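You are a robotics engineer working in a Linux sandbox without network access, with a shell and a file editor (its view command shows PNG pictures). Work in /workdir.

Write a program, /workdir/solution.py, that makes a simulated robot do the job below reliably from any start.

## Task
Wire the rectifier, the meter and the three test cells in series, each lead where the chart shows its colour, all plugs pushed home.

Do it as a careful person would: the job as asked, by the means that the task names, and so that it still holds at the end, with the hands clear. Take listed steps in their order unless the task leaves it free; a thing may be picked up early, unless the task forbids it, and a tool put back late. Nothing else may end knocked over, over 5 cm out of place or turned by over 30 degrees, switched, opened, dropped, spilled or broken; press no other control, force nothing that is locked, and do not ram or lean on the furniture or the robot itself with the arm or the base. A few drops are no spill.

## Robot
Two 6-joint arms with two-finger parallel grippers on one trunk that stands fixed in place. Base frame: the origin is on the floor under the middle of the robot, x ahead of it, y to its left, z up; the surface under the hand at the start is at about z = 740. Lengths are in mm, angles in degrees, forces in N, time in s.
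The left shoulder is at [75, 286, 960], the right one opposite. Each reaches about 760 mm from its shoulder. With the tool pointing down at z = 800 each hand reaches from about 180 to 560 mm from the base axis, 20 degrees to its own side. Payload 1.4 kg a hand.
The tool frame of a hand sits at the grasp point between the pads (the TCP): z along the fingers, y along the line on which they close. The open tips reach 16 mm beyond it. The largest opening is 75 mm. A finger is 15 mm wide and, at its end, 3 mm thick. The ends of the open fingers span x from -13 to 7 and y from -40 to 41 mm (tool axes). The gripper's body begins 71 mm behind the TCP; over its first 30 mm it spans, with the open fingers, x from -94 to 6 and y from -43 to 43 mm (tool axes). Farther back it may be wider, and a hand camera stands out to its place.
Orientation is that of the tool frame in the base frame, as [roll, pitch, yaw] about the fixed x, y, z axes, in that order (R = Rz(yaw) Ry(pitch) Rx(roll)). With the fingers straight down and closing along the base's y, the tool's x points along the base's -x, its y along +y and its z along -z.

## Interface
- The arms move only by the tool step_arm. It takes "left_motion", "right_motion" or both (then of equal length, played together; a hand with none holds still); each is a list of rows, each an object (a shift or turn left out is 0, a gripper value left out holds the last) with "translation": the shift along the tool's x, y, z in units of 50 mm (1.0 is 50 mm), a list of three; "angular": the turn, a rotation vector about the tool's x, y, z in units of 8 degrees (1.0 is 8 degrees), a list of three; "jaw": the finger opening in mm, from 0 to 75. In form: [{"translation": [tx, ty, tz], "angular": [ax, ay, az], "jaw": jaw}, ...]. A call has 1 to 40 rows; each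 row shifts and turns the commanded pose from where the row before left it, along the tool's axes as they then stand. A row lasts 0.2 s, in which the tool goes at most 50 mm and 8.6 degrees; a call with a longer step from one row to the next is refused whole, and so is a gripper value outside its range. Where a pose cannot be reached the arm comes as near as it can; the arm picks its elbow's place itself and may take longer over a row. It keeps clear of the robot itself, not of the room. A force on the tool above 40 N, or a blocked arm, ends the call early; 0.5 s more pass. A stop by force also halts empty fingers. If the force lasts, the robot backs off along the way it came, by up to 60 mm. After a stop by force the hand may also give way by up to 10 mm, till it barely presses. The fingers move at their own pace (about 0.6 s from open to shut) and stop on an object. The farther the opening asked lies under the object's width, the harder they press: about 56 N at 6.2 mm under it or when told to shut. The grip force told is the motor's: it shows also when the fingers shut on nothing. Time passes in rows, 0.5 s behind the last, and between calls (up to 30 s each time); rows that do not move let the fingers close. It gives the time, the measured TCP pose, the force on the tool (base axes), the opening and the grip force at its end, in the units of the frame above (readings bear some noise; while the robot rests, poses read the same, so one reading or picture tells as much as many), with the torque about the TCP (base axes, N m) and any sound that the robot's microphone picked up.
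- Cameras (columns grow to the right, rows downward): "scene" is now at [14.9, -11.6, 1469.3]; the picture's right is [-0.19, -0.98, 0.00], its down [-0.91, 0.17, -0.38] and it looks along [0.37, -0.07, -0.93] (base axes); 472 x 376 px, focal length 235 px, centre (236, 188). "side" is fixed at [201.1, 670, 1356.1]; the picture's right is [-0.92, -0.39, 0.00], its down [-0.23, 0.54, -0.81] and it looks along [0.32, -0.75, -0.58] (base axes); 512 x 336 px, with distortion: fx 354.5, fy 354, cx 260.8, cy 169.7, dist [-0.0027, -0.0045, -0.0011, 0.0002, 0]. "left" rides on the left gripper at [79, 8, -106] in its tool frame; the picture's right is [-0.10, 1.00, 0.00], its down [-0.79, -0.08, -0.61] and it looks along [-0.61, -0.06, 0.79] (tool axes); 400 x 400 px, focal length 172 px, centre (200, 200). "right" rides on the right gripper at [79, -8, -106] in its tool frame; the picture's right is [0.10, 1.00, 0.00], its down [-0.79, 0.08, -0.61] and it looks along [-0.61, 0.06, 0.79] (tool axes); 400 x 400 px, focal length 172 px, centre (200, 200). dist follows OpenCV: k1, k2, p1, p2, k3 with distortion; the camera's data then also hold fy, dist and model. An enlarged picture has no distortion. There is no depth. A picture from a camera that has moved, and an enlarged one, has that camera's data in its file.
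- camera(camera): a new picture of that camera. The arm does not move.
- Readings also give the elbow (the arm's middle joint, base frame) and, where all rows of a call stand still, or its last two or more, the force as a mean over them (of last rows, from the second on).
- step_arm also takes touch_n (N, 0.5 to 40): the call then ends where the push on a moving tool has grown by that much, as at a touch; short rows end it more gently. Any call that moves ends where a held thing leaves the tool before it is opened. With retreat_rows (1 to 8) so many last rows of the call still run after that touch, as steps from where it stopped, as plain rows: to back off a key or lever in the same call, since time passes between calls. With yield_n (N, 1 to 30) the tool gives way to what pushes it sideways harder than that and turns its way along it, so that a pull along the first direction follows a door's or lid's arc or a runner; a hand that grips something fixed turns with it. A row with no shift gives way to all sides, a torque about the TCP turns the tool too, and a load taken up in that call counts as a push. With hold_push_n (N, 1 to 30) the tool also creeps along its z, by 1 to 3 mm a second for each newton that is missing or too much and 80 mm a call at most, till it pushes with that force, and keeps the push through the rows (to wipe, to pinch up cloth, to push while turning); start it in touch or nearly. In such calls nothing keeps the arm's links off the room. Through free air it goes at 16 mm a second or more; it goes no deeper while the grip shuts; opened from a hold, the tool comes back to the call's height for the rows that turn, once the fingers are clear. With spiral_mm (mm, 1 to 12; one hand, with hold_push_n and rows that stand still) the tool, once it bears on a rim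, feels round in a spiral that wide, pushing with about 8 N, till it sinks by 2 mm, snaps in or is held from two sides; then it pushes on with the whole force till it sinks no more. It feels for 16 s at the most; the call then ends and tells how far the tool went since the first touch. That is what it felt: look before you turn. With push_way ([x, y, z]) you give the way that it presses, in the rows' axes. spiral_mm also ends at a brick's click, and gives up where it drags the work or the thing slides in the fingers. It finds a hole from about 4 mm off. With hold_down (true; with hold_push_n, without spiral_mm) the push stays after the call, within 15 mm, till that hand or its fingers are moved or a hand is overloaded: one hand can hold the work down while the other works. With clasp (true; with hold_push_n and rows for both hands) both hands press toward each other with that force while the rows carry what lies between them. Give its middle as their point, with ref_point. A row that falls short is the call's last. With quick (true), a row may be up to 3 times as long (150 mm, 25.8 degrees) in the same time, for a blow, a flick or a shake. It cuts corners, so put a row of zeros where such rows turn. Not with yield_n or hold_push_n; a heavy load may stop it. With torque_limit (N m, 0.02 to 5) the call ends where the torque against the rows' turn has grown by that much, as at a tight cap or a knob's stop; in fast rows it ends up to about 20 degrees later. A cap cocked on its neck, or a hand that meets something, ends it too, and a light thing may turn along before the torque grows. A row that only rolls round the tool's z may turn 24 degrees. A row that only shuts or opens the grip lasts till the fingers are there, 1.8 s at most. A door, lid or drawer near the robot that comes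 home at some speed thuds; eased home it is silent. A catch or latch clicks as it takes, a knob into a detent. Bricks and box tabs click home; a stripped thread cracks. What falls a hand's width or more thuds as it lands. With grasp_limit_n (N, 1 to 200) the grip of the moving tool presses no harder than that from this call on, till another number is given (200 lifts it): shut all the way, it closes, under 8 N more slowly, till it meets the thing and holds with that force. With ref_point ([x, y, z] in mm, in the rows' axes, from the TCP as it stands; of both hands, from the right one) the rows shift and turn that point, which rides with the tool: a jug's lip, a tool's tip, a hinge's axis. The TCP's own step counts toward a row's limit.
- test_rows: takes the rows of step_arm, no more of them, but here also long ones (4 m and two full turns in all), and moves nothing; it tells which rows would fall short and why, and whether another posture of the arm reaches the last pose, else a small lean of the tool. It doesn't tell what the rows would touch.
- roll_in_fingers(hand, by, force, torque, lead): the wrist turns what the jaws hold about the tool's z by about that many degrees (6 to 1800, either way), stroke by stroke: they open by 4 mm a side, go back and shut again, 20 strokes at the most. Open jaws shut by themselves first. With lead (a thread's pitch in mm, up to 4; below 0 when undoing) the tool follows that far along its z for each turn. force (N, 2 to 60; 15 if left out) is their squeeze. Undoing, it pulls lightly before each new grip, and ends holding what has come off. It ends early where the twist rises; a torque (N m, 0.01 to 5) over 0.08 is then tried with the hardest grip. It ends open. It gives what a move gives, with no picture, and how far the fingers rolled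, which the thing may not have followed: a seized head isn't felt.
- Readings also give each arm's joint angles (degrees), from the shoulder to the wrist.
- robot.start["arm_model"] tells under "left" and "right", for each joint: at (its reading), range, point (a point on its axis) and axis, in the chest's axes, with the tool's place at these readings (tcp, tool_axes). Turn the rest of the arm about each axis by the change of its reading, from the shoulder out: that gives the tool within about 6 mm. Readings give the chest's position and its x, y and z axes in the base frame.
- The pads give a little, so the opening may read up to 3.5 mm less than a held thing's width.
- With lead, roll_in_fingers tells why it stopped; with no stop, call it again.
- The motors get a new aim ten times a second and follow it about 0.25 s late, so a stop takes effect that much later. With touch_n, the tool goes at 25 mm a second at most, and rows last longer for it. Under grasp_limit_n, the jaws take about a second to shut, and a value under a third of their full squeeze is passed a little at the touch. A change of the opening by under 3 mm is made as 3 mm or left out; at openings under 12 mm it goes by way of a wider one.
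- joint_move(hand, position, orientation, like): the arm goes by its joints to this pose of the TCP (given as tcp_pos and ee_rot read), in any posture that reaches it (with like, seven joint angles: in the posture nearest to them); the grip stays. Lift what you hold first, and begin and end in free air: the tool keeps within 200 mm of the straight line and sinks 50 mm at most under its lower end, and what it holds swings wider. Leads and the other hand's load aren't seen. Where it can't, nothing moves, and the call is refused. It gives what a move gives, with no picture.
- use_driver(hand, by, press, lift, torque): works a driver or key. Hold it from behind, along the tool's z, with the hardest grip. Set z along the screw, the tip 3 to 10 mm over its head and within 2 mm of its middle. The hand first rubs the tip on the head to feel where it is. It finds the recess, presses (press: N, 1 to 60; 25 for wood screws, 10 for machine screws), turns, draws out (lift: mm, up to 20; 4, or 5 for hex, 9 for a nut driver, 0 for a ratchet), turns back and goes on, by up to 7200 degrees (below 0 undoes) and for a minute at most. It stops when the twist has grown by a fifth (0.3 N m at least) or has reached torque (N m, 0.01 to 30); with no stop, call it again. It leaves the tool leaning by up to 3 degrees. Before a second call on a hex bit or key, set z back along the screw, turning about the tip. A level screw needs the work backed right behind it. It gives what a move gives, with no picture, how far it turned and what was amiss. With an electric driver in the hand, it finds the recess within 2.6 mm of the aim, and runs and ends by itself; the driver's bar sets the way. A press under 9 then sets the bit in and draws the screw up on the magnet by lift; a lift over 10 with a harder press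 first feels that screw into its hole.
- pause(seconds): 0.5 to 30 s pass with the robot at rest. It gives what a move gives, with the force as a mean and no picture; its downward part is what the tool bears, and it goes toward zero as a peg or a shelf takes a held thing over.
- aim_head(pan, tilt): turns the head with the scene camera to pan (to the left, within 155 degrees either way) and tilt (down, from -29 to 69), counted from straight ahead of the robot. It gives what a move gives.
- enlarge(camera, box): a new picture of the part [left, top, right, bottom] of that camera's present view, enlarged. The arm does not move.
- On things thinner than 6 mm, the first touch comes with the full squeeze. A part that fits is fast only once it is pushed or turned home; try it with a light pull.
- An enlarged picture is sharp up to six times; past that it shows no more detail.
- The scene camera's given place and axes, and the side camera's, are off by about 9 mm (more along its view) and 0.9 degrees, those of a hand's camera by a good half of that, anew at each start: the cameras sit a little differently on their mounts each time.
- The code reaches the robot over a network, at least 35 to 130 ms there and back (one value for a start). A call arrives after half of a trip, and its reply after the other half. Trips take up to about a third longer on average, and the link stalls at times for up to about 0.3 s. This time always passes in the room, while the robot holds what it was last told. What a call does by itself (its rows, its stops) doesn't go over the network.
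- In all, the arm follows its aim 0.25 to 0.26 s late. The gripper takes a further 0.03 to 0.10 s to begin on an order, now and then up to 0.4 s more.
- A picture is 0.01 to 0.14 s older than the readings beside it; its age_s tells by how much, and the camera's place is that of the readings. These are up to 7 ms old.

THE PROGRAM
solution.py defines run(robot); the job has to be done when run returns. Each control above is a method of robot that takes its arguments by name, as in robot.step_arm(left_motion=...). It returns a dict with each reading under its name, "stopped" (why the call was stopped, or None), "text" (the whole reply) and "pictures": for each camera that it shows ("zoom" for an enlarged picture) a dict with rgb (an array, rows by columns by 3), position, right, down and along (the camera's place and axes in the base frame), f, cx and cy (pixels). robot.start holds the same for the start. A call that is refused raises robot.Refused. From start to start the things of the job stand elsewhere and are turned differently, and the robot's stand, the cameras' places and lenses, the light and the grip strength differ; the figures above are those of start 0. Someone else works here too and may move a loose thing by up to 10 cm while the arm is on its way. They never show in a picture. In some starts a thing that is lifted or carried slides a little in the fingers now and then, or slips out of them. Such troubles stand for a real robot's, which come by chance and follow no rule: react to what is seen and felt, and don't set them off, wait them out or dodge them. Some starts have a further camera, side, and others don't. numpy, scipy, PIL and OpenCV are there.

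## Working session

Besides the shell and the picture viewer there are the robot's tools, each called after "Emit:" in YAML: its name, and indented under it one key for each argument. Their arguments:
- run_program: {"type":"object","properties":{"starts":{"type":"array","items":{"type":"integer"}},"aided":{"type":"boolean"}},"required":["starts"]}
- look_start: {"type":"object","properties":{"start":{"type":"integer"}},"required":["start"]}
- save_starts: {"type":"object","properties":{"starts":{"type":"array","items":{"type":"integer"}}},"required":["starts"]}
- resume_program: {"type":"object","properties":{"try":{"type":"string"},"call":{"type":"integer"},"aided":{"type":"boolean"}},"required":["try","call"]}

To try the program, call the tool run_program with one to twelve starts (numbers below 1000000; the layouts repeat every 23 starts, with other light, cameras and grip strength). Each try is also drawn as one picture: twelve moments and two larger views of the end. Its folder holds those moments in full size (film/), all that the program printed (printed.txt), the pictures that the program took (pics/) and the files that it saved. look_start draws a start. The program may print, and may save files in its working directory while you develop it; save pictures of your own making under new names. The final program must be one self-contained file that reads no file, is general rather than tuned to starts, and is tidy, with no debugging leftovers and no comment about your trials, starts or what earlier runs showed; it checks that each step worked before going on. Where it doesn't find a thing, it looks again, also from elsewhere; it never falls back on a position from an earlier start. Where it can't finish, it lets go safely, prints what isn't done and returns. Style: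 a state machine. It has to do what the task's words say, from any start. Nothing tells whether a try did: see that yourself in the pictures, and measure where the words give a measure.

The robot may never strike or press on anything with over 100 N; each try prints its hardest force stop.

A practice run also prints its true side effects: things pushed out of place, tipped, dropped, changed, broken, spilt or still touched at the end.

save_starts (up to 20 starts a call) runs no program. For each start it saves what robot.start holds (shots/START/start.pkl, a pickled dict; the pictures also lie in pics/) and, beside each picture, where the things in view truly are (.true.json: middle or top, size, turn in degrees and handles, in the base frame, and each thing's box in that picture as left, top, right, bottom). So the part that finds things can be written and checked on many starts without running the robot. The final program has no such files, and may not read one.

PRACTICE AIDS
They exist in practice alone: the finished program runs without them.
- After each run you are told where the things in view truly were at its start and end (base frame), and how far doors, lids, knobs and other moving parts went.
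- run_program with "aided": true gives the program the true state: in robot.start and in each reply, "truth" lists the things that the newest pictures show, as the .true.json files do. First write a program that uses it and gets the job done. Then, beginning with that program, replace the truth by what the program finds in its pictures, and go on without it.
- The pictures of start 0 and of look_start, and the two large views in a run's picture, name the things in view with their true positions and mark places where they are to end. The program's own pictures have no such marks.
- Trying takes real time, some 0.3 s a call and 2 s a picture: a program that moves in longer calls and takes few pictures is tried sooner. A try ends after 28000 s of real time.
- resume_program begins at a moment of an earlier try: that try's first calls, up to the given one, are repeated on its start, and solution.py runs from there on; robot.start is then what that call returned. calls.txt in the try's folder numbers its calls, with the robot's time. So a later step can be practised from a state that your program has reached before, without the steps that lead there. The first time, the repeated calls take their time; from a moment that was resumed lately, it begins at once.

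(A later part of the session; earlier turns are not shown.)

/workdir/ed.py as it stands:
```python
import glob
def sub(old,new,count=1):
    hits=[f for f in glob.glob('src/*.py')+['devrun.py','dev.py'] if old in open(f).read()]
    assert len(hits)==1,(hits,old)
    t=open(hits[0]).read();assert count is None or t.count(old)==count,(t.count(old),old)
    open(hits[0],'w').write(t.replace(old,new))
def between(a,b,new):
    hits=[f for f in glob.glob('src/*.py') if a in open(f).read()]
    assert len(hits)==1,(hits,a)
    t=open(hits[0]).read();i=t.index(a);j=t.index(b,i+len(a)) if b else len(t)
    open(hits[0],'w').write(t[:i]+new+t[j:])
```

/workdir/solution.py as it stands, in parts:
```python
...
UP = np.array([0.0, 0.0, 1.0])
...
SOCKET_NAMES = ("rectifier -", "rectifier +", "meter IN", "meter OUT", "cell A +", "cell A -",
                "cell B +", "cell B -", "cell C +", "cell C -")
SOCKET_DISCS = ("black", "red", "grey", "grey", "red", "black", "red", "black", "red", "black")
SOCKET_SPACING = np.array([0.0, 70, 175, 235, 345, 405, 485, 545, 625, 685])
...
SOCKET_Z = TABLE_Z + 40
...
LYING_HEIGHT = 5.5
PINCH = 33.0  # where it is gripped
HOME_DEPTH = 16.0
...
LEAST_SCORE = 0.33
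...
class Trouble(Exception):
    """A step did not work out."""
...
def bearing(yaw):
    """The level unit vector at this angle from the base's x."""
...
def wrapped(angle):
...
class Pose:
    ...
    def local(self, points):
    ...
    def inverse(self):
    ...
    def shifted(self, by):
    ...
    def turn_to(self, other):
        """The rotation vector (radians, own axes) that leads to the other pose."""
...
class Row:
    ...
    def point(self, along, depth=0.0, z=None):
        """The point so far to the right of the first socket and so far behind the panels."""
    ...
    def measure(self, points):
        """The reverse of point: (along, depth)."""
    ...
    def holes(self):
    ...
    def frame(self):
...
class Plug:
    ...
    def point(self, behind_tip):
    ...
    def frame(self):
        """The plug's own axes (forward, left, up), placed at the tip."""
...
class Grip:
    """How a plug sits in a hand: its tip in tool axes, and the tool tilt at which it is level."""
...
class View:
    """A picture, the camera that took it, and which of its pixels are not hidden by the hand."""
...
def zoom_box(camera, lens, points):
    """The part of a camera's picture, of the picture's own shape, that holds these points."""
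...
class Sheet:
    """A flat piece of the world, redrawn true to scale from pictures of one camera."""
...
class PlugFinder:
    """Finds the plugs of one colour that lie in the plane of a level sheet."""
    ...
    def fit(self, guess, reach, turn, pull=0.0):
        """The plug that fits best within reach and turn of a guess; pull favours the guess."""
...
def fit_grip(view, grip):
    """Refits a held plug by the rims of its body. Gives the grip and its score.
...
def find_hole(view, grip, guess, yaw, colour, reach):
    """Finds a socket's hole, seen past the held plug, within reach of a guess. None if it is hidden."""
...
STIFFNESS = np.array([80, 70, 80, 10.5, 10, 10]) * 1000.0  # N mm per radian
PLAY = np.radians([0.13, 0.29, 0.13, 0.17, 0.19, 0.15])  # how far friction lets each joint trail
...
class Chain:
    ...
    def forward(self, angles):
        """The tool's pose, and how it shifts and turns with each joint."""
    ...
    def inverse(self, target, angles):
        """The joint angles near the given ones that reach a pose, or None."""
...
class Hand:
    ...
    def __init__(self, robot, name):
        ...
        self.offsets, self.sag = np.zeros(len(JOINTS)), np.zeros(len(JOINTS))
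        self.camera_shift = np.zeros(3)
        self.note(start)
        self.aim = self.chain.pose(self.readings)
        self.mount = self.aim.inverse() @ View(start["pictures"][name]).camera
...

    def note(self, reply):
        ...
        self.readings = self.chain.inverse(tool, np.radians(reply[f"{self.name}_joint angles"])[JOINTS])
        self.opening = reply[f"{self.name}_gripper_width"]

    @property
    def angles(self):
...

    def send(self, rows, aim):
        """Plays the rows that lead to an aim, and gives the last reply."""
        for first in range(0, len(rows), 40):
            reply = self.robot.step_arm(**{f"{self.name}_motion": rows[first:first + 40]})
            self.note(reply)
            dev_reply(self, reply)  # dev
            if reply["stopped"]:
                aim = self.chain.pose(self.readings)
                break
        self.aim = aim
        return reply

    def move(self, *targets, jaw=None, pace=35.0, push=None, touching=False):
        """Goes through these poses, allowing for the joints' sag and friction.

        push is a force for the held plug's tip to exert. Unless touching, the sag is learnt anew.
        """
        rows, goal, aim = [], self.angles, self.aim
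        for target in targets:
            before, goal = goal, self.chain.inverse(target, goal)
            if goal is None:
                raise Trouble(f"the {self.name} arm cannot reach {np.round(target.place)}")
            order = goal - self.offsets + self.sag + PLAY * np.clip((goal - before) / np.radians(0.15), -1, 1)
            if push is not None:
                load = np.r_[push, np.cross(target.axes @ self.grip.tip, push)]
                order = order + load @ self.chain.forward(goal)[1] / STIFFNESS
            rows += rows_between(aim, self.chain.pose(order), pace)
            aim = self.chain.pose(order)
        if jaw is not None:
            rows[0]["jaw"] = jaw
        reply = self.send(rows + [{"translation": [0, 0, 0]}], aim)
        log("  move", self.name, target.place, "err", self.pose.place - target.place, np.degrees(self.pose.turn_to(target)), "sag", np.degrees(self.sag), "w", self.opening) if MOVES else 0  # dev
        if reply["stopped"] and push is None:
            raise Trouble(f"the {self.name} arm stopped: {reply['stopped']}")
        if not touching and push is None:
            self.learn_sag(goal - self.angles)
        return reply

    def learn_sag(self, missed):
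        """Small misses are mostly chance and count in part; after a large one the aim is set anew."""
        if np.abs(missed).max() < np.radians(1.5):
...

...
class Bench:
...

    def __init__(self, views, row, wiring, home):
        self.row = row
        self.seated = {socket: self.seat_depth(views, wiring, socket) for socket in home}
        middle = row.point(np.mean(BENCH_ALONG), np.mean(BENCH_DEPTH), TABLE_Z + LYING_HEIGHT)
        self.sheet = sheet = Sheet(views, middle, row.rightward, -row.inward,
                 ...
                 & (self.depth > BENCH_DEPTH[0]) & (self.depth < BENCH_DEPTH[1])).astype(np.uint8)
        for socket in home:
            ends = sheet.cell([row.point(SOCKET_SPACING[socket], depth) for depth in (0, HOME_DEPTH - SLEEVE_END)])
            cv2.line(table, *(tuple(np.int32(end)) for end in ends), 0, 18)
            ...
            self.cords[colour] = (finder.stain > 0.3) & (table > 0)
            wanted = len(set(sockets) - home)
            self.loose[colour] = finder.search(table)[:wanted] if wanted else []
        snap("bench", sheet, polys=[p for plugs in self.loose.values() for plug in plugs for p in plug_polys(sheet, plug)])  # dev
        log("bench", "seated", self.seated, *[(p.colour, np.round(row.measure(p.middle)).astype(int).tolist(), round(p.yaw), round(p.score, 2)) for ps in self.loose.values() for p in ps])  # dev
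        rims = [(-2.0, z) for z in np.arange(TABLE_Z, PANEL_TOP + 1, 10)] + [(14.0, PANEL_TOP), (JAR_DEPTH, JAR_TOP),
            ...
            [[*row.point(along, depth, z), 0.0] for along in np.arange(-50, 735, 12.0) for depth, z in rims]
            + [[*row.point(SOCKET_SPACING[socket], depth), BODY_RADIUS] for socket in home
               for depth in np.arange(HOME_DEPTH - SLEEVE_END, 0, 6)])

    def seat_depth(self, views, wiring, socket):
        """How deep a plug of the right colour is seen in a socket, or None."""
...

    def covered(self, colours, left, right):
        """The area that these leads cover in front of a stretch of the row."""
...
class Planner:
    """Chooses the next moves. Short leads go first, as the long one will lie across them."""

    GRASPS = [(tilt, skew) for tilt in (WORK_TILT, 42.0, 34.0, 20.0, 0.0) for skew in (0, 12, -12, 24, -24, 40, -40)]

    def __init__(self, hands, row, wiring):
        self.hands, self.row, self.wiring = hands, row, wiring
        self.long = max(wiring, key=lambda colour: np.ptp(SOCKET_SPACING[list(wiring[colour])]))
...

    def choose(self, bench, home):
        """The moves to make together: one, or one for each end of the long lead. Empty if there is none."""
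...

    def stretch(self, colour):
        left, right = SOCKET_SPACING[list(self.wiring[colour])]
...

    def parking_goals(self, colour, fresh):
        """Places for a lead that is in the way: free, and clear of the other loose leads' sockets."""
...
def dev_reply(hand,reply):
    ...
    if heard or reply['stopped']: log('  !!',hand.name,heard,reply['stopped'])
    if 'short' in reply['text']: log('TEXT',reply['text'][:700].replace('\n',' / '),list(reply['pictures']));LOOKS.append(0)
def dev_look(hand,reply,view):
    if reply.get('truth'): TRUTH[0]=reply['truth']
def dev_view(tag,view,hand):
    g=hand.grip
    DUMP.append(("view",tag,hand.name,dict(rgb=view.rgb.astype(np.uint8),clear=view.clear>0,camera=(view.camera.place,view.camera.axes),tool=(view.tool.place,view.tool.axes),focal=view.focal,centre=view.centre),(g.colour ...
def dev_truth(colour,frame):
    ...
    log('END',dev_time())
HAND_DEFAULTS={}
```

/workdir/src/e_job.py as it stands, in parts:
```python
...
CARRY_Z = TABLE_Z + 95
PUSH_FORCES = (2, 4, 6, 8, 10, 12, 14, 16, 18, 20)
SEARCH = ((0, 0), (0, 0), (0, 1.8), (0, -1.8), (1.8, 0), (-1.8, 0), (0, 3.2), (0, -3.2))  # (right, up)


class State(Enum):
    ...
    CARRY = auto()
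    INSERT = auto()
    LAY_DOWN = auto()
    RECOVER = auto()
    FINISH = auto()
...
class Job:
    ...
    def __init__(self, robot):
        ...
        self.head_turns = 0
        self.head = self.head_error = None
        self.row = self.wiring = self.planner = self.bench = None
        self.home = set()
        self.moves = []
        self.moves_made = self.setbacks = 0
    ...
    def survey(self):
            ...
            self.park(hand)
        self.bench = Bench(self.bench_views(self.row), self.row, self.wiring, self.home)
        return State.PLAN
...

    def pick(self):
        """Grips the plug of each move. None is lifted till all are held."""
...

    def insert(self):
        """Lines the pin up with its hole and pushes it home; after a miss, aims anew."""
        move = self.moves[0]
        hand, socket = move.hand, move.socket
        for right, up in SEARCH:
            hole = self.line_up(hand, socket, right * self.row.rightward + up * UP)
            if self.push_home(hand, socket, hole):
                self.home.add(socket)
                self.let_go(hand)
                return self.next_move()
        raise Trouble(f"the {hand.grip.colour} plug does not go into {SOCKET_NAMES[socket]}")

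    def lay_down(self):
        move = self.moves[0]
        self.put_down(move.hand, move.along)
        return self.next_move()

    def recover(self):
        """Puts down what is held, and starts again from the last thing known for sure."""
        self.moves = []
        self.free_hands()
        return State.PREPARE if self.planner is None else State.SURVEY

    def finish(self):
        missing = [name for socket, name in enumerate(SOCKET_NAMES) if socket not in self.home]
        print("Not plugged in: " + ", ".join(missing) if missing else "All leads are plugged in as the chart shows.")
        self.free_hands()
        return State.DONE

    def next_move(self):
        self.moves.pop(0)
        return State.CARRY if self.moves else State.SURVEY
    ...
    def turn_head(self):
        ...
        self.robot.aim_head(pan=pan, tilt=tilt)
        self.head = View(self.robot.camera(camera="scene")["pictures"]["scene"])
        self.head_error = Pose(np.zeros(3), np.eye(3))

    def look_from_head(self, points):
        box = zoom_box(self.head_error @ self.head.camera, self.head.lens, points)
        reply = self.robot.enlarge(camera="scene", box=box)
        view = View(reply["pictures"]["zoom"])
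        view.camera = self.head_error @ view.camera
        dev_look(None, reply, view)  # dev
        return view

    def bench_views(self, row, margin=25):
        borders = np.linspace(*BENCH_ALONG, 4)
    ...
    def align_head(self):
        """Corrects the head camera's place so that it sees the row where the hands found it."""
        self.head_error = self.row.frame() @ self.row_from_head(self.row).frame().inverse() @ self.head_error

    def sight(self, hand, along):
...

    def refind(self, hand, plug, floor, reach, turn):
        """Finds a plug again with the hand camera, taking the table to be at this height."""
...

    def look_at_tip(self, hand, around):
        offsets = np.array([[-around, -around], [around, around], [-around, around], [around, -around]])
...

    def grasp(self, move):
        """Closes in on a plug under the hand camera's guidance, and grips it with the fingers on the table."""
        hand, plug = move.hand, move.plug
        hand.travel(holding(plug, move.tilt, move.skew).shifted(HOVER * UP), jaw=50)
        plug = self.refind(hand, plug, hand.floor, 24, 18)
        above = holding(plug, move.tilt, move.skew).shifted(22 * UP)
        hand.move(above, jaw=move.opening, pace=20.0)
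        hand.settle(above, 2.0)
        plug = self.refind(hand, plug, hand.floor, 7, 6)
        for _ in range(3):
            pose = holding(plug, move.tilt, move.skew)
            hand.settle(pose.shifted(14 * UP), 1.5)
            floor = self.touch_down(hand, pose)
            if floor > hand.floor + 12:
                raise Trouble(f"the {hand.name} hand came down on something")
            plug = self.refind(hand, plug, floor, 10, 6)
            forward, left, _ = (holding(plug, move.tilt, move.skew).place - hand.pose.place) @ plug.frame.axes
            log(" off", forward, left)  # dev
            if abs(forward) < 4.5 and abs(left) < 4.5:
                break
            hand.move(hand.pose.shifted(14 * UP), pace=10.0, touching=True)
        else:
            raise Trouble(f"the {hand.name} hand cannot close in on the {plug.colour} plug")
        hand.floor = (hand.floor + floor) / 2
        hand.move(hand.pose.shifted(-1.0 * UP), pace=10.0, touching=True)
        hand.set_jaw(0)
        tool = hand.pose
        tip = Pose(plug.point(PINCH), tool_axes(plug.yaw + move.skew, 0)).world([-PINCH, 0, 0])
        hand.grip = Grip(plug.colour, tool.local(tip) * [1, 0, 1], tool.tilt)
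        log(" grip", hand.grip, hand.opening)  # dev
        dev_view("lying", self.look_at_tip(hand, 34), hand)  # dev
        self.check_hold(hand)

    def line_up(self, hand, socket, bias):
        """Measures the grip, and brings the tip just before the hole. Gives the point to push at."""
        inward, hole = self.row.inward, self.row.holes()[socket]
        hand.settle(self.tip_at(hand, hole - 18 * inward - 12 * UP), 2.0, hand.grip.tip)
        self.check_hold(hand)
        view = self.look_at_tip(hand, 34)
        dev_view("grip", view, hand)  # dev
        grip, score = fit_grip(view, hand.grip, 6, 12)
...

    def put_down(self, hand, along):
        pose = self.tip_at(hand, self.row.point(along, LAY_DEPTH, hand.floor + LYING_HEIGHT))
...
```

View /workdir/v/a.png

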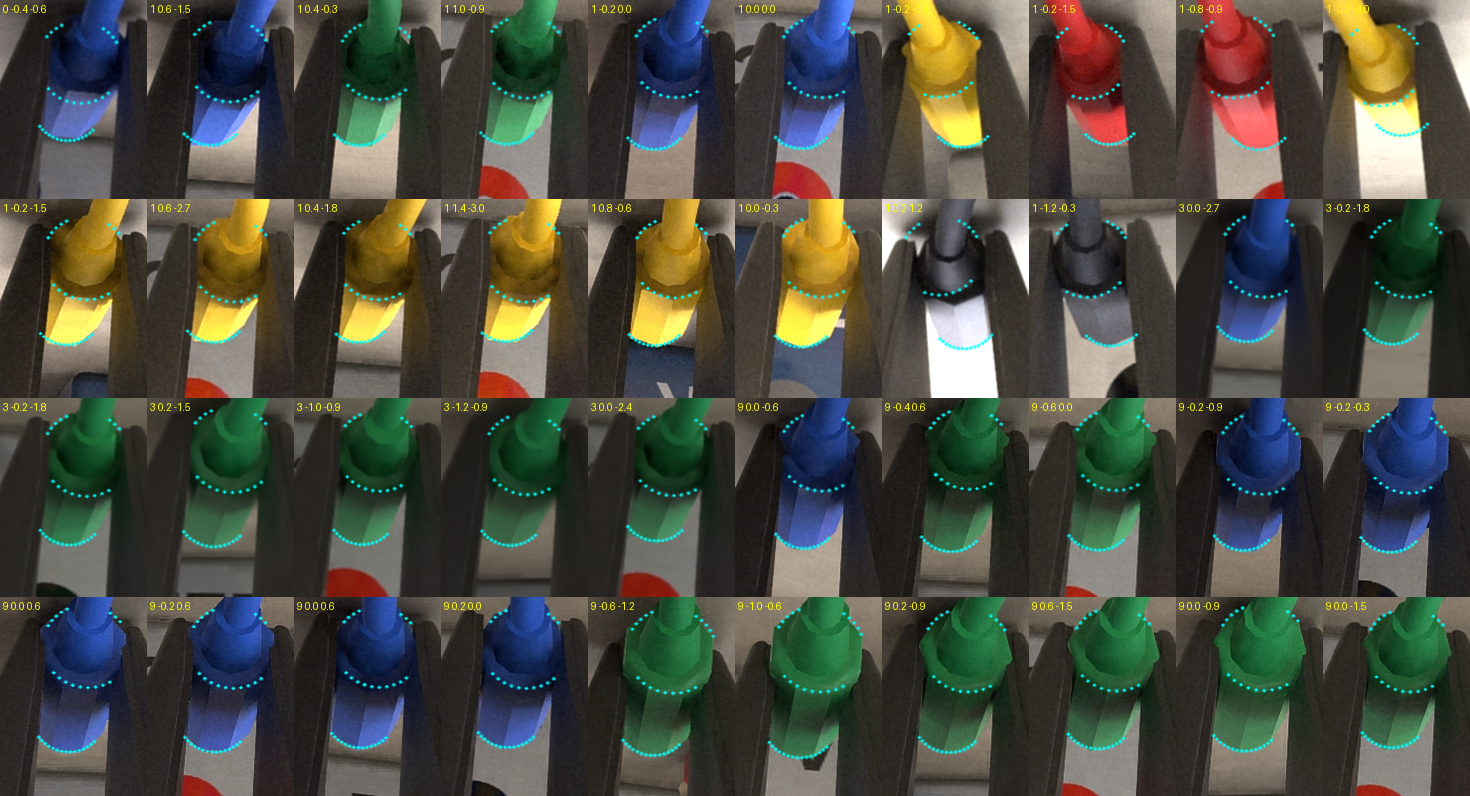

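```bash
cd /workdir && cat > p6.py <<'E'
from ed import *
# ---- Hand
between('    def send(self, rows, aim):','    def learn_sag(','''    def send(self, rows, aim):
        """Plays the rows that lead to an aim. Gives why they were stopped, if they were."""
        for first in range(0, len(rows), 40):
            reply = self.robot.step_arm(**{f"{self.name}_motion": rows[first:first + 40]})
            self.note(reply)
            dev_reply(self, reply)  # dev
            if reply["stopped"]:
                self.aim = self.chain.pose(self.readings)
                return reply["stopped"]
            if "out of reach" in reply["text"]:
                self.aim = self.chain.pose(self.readings + self.sag)
                raise Trouble(f"the {self.name} arm falls short of its way")
        self.aim = aim
        return None

    def follow(self, orders, pace, jaw=None):
        """Commands these joint angles, one after the other."""
        aims = [self.aim] + [self.chain.pose(order - self.offsets + self.sag) for order in orders]
        rows = [row for start, end in zip(aims, aims[1:]) for row in rows_between(start, end, pace)]
        if jaw is not None:
            rows[0]["jaw"] = jaw
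        return self.send(rows + [{"translation": [0, 0, 0]}], aims[-1])

    def solve(self, target, near):
        angles = self.chain.inverse(target, near)
        if angles is None:
            raise Trouble(f"the {self.name} arm cannot reach {np.round(target.place)}")
        return angles

    def move(self, *targets, jaw=None, pace=35.0, touching=False):
        """Goes through these poses, allowing for friction. Unless touching, the sag is learnt anew."""
        goals = [self.angles]
        for target in targets:
            goals.append(self.solve(target, goals[-1]))
        stopped = self.follow(goals[1:] + PLAY * np.clip(np.diff(goals, axis=0) / np.radians(0.15), -1, 1), pace, jaw)
        log("  move", self.name, target.place, "err", self.pose.place - target.place, np.degrees(self.pose.turn_to(target)), "sag", np.degrees(self.sag), "w", self.opening) if MOVES else 0  # dev
        if stopped:
            raise Trouble(f"the {self.name} arm {stopped}")
        if not touching:
            self.learn_sag(goals[-1] - self.angles)

    def press(self, target, way, forces):
        """Winds the soft joints up so that, at this pose, the plug's tip exerts one force after another."""
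        goal = self.solve(target, self.angles)
        per_newton = np.r_[way, np.cross(target.axes @ self.grip.tip, way)] @ self.chain.forward(goal)[1] / STIFFNESS
        self.follow(goal + np.outer(forces, per_newton), 12.0)

''')
sub('''        self.opening = reply[f"{self.name}_gripper_width"]
''','''        self.opening = reply[f"{self.name}_gripper_width"]
        self.heard_snap |= "snap" in reply["text"]
''')
sub('''        self.camera_shift = np.zeros(3)
        self.note(start)''','''        self.camera_shift = np.zeros(3)
        self.heard_snap = False
        self.note(start)''')
# ---- Bench
between('''    def __init__(self, views, row, wiring, home):''','''        middle = row.point(np.mean(BENCH_ALONG)''','''    def __init__(self, views, row, wiring, used):
        """used are the sockets into which plugs have been put."""
        self.row = row
        self.filled = {socket for socket in used if self.shows_plug(views, wiring, socket)}
''')
sub('''        for socket in home:
            ends = sheet.cell''','''        for socket in self.filled:
            ends = sheet.cell''')
sub('wanted = len(set(sockets) - home)','wanted = len(set(sockets) - self.filled)')
sub('log("bench", "seated", self.seated, *[','log("bench", "unseen", used - self.filled, *[')
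sub('BODY_RADIUS] for socket in home\n','BODY_RADIUS] for socket in self.filled\n')
between('    def seat_depth(self','    def covered(','''    def shows_plug(self, views, wiring, socket):
        """Whether a plug of the chart's colour is seen in a socket."""
        colour = next(colour for colour, sockets in wiring.items() if socket in sockets)
        guess = plug_at(self.row, SOCKET_SPACING[socket], HOME_DEPTH - 3, SOCKET_Z)
        sheet = Sheet(views, guess.middle, self.row.rightward, -self.row.inward, (70, 110), 0.5)
        plug = PlugFinder(sheet, colour, 1.0).fit(guess, 8, 0)
        along, depth = self.row.measure(plug.point(0))
        log(" seat", socket, plug.score, along - SOCKET_SPACING[socket], depth)  # dev
        return plug.score > 0.2 and abs(along - SOCKET_SPACING[socket]) < 6

    def hangs(self, colour):
        """Whether the cord between a lead's loose plugs runs off the table."""
        ends = [self.row.measure(plug.middle)[0] for plug in self.loose[colour]]
        between = (self.along[0] > min(ends) + 30) & (self.along[0] < max(ends) - 30)
        log(" on table", self.cords[colour].any(axis=0)[between].mean())  # dev
        return between.any() and self.cords[colour].any(axis=0)[between].mean() < 0.5

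''')
# ---- Planner
sub('''    """Chooses the next moves. Short leads go first, as the long one will lie across them."""
''','''    """Chooses the next moves.

    The long lead will lie across the short ones, so it goes last, unless it hangs over the table's
    edge, where a nudge could send it to the floor. Both of its ends are gripped before one is moved.
    """
''')
between('    def choose(self, bench, home):','    def stretch(self','''    def choose(self, bench):
        """The moves to make together: one, or one for each end of the long lead. Empty if there is none."""
        self.bench = bench
        missing = {colour: [k for k in sockets if k not in bench.filled] for colour, sockets in self.wiring.items()}
        ends = bench.loose[self.long]
        if len(missing[self.long]) == 1 or len(ends) == 2 and bench.hangs(self.long):
            return self.long_moves(missing[self.long]) or self.short_moves(missing)
        return self.short_moves(missing) or self.long_moves(missing[self.long])

    def short_moves(self, missing):
        """Finishes a lead, or begins one whose place is free, or clears a lead out of another's way."""
        short = [colour for colour in missing if missing[colour] and colour != self.long]
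        begun = [colour for colour in short if len(missing[colour]) == 1]
        fresh = [colour for colour in short if colour not in begun]
        blockers = {colour: [other for other in fresh if other != colour
                             and self.bench.covered([other], *self.stretch(colour)) > 60] for colour in fresh}
        for goals in ([goal for colour in begun for goal in self.last_goals(colour, missing[colour][0])],
                      [goal for colour in fresh if not blockers[colour] for goal in self.first_goals(colour)],
                      [goal for colour in set(sum(blockers.values(), [])) for goal in self.parking_goals(colour)],
                      [goal for colour in fresh for goal in self.first_goals(colour)]):
            move = self.cheapest(goals)
            if move:
                return [move]
        return []

    def long_moves(self, sockets):
        ends = sorted(self.bench.loose[self.long], key=lambda plug: -plug.middle[1])
        if len(ends) < len(sockets):
            return []
        hands = [[hand] for hand in self.hands] if len(sockets) == 2 else [self.hands]
        moves = [self.cheapest(self.goals_for(plug, socket, 0, choice)) for plug, socket, choice in zip(ends, sockets, hands)]
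        return moves if all(moves) else []

''')
sub('def parking_goals(self, colour, fresh):','def parking_goals(self, colour):')
# ---- Job
sub('''PUSH_FORCES = (2, 4, 6, 8, 10, 12, 14, 16, 18, 20)
SEARCH = ((0, 0), (0, 0), (0, 1.8), (0, -1.8), (1.8, 0), (-1.8, 0), (0, 3.2), (0, -3.2))  # (right, up)
''','''PROBE_FORCE, HOME_FORCES = 9.0, (19.0, 22.0, 22.0, 24.0)
SEARCH = ((0, 0), (0, 0), (0, 1.8), (0, -1.8), (1.8, 0), (-1.8, 0), (0, 3.2), (0, -3.2))  # (right, up)
''')
sub('''    INSERT = auto()
''','''    INSERT = auto()
    PUSH_HOME = auto()
''')
sub('''        self.head = self.head_error = None
''','''        self.head = None
        self.head_error = Pose(np.zeros(3), np.eye(3))
''')
sub('''        self.home = set()
''','''        self.used, self.snapped = set(), set()
''')
between('        self.bench = Bench(self.bench_views','    def pick(self)','''        self.bench = Bench(self.bench_views(self.row), self.row, self.wiring, self.used)
        return State.PLAN

    def plan(self):
        if len(self.bench.filled) == len(SOCKET_NAMES) or self.moves_made >= MOST_MOVES:
            return State.FINISH
        self.moves = self.planner.choose(self.bench)
        if not self.moves:
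            self.turn_head()
            raise Trouble("no loose plug is both in sight and in reach")
        self.moves_made += 1
        return State.PICK

''')
between('    def insert(self):','    def lay_down(self)','''    def insert(self):
        """Lines the pin up with its hole and feels it in; after a miss, aims anew."""
        hand, socket = self.moves[0].hand, self.moves[0].socket
        hand.heard_snap = False
        for right, up in SEARCH:
            hole = self.line_up(hand, socket, right * self.row.rightward + up * UP)
            if self.enters(hand, hole):
                self.used.add(socket)
                self.snapped.discard(socket)
                return State.PUSH_HOME
        raise Trouble(f"the {hand.grip.colour} plug does not go into {SOCKET_NAMES[socket]}")

    def push_home(self):
        """Pushes ever harder till the plug snaps in, with a new grip before each further push."""
        hand, socket = self.moves[0].hand, self.moves[0].socket
        seat = hand.pose.shifted(4 * self.row.inward)
        try:
            for tries, force in enumerate(HOME_FORCES):
                if hand.heard_snap:
                    break
                if tries > 1:
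                    self.grip_anew(hand, socket)
                hand.press(seat, self.row.inward, np.r_[np.linspace(8, force, 4), np.linspace(force, 0, 6)])
                log(" push", force, hand.tip - self.row.holes()[socket], hand.opening, hand.heard_snap)  # dev
        finally:
            self.let_go(hand)
        if hand.heard_snap:
            self.snapped.add(socket)
        return self.next_move()

''')
sub('''        missing = [name for socket, name in enumerate(SOCKET_NAMES) if socket not in self.home]
        print("Not plugged in: " + ", ".join(missing) if missing else "All leads are plugged in as the chart shows.")
''','''        home = self.snapped & self.bench.filled if self.bench else set()
        missing = [name for socket, name in enumerate(SOCKET_NAMES) if socket not in home]
        print("No plug is home in: " + ", ".join(missing) if missing else "All plugs are home, as the chart shows them.")
''')
between('''        self.head = View(self.robot.camera(''','    def bench_views(','''        self.head = View(self.robot.camera(camera="scene")["pictures"]["scene"])

    def look_from_head(self, points):
        reply = self.robot.enlarge(camera="scene", box=zoom_box(self.head.camera @ self.head_error, self.head.lens, points))
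        view = View(reply["pictures"]["zoom"])
        view.camera = view.camera @ self.head_error
        dev_look(None, reply, view)  # dev
        return view

''')
sub('''        self.head_error = self.row.frame() @ self.row_from_head(self.row).frame().inverse() @ self.head_error
''','''        seen_from = self.row_from_head(self.row).frame().inverse() @ self.head.camera @ self.head_error
        self.head_error = self.head.camera.inverse() @ self.row.frame() @ seen_from
''')
between('    def refind(self','    def look_at_tip(','''    def refind(self, hand, plug, reach, turn):
        """Finds a plug again with the hand camera."""
        plug = replace(plug, middle=np.r_[plug.middle[:2], hand.floor + LYING_HEIGHT])
        half = np.array([22 + reach, 42 + reach])
        view = hand.look(plug.middle + (half * [[1, 1], [1, -1], [-1, 1], [-1, -1]]) @ plug.frame.axes.T[[1, 0]])
        dev_view("refind", view, hand, plug)  # dev
        sheet = Sheet([view], plug.middle, bearing(plug.yaw - 90), -bearing(plug.yaw), 2 * half, 0.5)
        found = PlugFinder(sheet, plug.colour, 0.7).fit(plug, reach, turn, pull=0.001)
        snap("plug", sheet, text="%.2f" % found.score, polys=plug_polys(sheet, found))  # dev
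        log(" refind", "shift", (found.middle - plug.middle) @ plug.frame.axes, "yaw", wrapped(found.yaw - plug.yaw), "score", found.score, dev_truth(found.colour, found.frame))  # dev
        if found.score < LEAST_SCORE:
            raise Trouble(f"the {plug.colour} plug is not where it was")
        return found

''')
between('    def grasp(self, move):','    def put_down(self','''    def grasp(self, move):
        """Closes in on a plug under the hand camera's guidance, and grips it with the fingers on the table."""
        hand, plug = move.hand, move.plug
        hand.travel(holding(plug, move.tilt, move.skew).shifted(HOVER * UP), jaw=50)
        plug = self.refind(hand, plug, 24, 18)
        above = holding(plug, move.tilt, move.skew).shifted(36 * UP)
        hand.move(above, jaw=move.opening, pace=20.0)
        hand.settle(above, 2.0)
        plug = self.refind(hand, plug, 6, 6)
        pose = holding(plug, move.tilt, move.skew)
        hand.settle(pose.shifted(14 * UP), 1.5)
        floor = self.touch_down(hand, pose)
        log(" off", (pose.place - hand.pose.place) @ plug.frame.axes)  # dev
        if floor > hand.floor + 5.5:
            hand.floor += 1.5
            raise Trouble(f"the {hand.name} hand came down on something")
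        hand.floor = (hand.floor + floor) / 2
        hand.move(hand.pose.shifted(-1.0 * UP), pace=10.0, touching=True)
        hand.set_jaw(0)
        tool = hand.pose
        pinch = np.r_[plug.point(PINCH)[:2], floor + LYING_HEIGHT]
        hand.grip = Grip(plug.colour, tool.local(pinch + PINCH * bearing(plug.yaw + move.skew)) * [1, 0, 1], tool.tilt)
        log(" grip", hand.grip, hand.opening)  # dev
        self.check_hold(hand)

    def line_up(self, hand, socket, bias):
        """Measures the grip, and brings the tip just before the hole. Gives the point to push at."""
        inward, hole = self.row.inward, self.row.holes()[socket]
        hand.settle(self.tip_at(hand, hole - 18 * inward - 12 * UP), 2.0, hand.grip.tip)
        self.check_hold(hand)
        view = self.look_at_tip(hand, 34)
        dev_view("grip", view, hand)  # dev
        grip, score = fit_grip(view, hand.grip)
        log(" fit_grip", hand.grip.frame.local(grip.tip), "tilt", hand.grip.tilt, grip.tilt, "score", score, dev_truth(grip.colour, view.tool @ grip.frame))  # dev
        if score < 0.4 or not 30 < grip.tilt < 48:
            raise Trouble(f"the {grip.colour} plug sits badly in the fingers")
        hand.grip = grip
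        for reach in (8, 3, 2, 2):
            seen = find_hole(view, grip, hole, self.row.yaw, SOCKET_DISCS[socket], reach)
            log(" hole", None if seen is None else seen - hole, "tip", hand.tip - hole, dev_truth(grip.colour, view.tool @ grip.frame))  # dev
            hole = hole if seen is None else seen
            if np.linalg.norm(np.cross(hole + bias - hand.tip, inward)) < 1.0:
                break
            hand.settle(self.tip_at(hand, hole + bias - 8 * inward), 0.9, grip.tip)
            view = self.look_at_tip(hand, 20)
            dev_view("near", view, hand)  # dev
        return hole + bias

    def enters(self, hand, hole):
        """Pushes the pin lightly at a hole. True if it sinks in or sticks; else it is drawn back."""
        inward = self.row.inward

        def depth():
            return (hand.tip - hole) @ inward

        hand.move(self.tip_at(hand, hole + 6 * inward), pace=2.5, touching=True)
        touched = depth()
        log(" approach", hand.tip - hole)  # dev
        hand.press(self.tip_at(hand, hole + (touched + 5) * inward), inward, np.linspace(3, PROBE_FORCE, 3))
        log(" probe", hand.tip - hole, "gain", depth() - touched, hand.opening)  # dev
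        if depth() - touched / 2 > 8 or hand.heard_snap:
            return True
        hand.press(self.tip_at(hand, hole + depth() * inward), inward, (5, 0))
        hand.move(self.tip_at(hand, hole + (touched - 10) * inward), pace=5.0, touching=True)
        log(" back", hand.tip - hole)  # dev
        return depth() > touched - 4

    def grip_anew(self, hand, socket):
        """Takes a plug that stands in a socket farther back, in case the fingers meet the panel."""
        hand.set_jaw(16)
        back = hand.pose.shifted(-5 * self.row.inward)
        hand.move(back, pace=5.0, touching=True)
        hand.set_jaw(0)

    def let_go(self, hand):
        """Takes the load off, opens the fingers and draws them out backward."""
        hand.grip = None
        hand.move(hand.pose.shifted(-1 * self.row.inward), pace=8.0, touching=True)
        hand.set_jaw(26)
        here = hand.pose
        hand.move(here.shifted(-45 * here.axes[:, 2]), pace=15.0)

''')
sub('''def dev_view(tag,view,hand):
    g=hand.grip
''','''def dev_view(tag,view,hand,plug=None):
    g=hand.grip or Grip(plug.colour,plug.middle,plug.yaw)
''')
sub("HAND_DEFAULTS={}","HAND_DEFAULTS={'heard_snap':False}")
sub("if 'short' in reply['text']: log('TEXT',reply['text'][:700].replace('\\n',' / '),list(reply['pictures']));LOOKS.append(0)","if 'short' in reply['text']: log('TEXT',reply['text'][reply['text'].find('right_elbow'):].replace('\\n',' / '))")
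E
python3 p6.py && sed -i 's/def grip_anew(self, hand, socket)/def grip_anew(self, hand)/; s/self.grip_anew(hand, socket)/self.grip_anew(hand)/' src/e_job.py && python3 build.py && python3 -m pyflakes solution.py 2>/dev/null | head; cat t8.py; python3 t8.py 2>&1 | tail -17
```

```text
1528 lines
exec(open('src/a_geometry.py').read()+open('src/b_vision.py').read()+open('dev.py').read())
from mont import mont
import glob,sys
LOG[0]=False
for d in sorted(glob.glob('runs/014_*'))+sorted(glob.glob('runs/012_*')):
    L,am,T=pickle.load(open(d+'/log.pkl','rb'));t=time.time()
    views=[View(L[i][3]) for i in (1,2,3)]
    row=find_row(views,Row(np.array([520.,260,SOCKET_Z]),0.));t1=time.time()
    w=read_wiring(View(L[4][3]),row);t2=time.time()
    assert w=={'red':(1,2),'yellow':(3,4),'green':(5,6),'blue':(7,8),'black':(0,9)},w
    tp=[x for x in T if x['name'].endswith('plug')]
    true=Row(row.start+UP*(SOCKET_Z-row.start[2]),0.)
    for v in views: v.camera=true.frame()@row.frame().inverse()@v.camera
    row=true
    sheet=Sheet(views,row.point(342,-150,TABLE_Z+LYING_HEIGHT),row.rightward,-row.inward,(1200,340),1.0)
    al,dp=row.measure(sheet.place(np.stack(np.meshgrid(np.arange(sheet.rgb.shape[1]),np.arange(sheet.rgb.shape[0])),-1)))
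    allowed=(dp<-12)&(dp>-285)&(al>-235)&(al<935)
    out=[]
    for c in COLOURS:
        F=PlugFinder(sheet,c,1.0);ps=F.search(allowed)
        tr=[x for x in tp if x['name']==c+' plug']
        s=c[:3]+':'
        for p in ps[:4]:
            best=min(tr,key=lambda x:np.linalg.norm(np.array(x['centre'])[:2]-p.point(28)[:2]))
            e=p.point(28)[:2]-np.array(best['centre'])[:2]
            fill=cv2.remap(F.stain,np.float32(sheet.cell(p.frame.world([[[-b,l,0] for b in range(22,56,4)] for l in(-3,0,3)]))),None,1).mean(1).min()
            s+=' %.2f/%.1f'%(p.score,fill)+('' if np.linalg.norm(e)<30 and abs(wrapped(p.yaw-best['yaw']-90))<10 else '!(%d,%d)'%row.measure(p.middle))
        out.append(s+' A%d'%((F.stain>.4)&allowed).sum())
    print(d[9:],'%.1f %.1f %.1f'%(t1-t,t2-t1,time.time()-t2),' | '.join(out))
Traceback (most recent call last):
  File "/workdir/t8.py", line 20, in <module>
    F=PlugFinder(sheet,c,1.0);ps=F.search(allowed)
                                 ~~~~~~~~^^^^^^^^^
  File "<string>", line 474, in search
cv2.error: OpenCV(4.12.0) :-1: error: (-5:Bad argument) in function 'getRectSubPix'
> Overload resolution failed:
>  - image data type = bool is not supported
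>  - Expected Ptr<cv::UMat> for argument 'image'
```

```bash
cd /workdir && ls && wc -l src/*.py && cat build.py
```

```text
base.py
build.py
dev.py
devrun.py
ed.py
kin.py
lg.sh
lib.py
mont.py
off.py
p1.py
p2.py
p3.py
p4.py
p5.py
p6.py
pics
reach.py
runs
shots
show12.py
show12b.py
solution.py
src
start0
t1.py
t10.py
t11.py
t12.py
t2.py
t3.py
t4.py
t5.py
t6.py
t7.py
t8.py
t9.py
v
x_fric.py
x_meas.py
x_push.py
  182 src/a_geometry.py
  375 src/b_vision.py
  236 src/c_motion.py
  258 src/d_plan.py
  396 src/e_job.py
 1447 total
import sys,glob,re,base64
def extra(f):
    if f.endswith('.py'): return open(f).read()
    return '\nRESUME=(%d,%r)\n'%(int(f.split('state_')[1][:4]),base64.b64encode(open(f,'rb').read()))
text=''.join(open(f).read() for f in sorted(glob.glob('src/[a-e]_*.py')))
if sys.argv[1:2]==['final']:
    text=''.join(l for l in text.splitlines(True) if not l.rstrip().endswith('# dev'))
    text=re.sub(r'\n{4,}','\n\n\n',text)
else:
    text+=open('dev.py').read()+open('devrun.py').read()+''.join(extra(f) for f in sys.argv[1:])
open('solution.py','w').write(text);compile(text,'s','exec');print(len(text.splitlines()),'lines')
```

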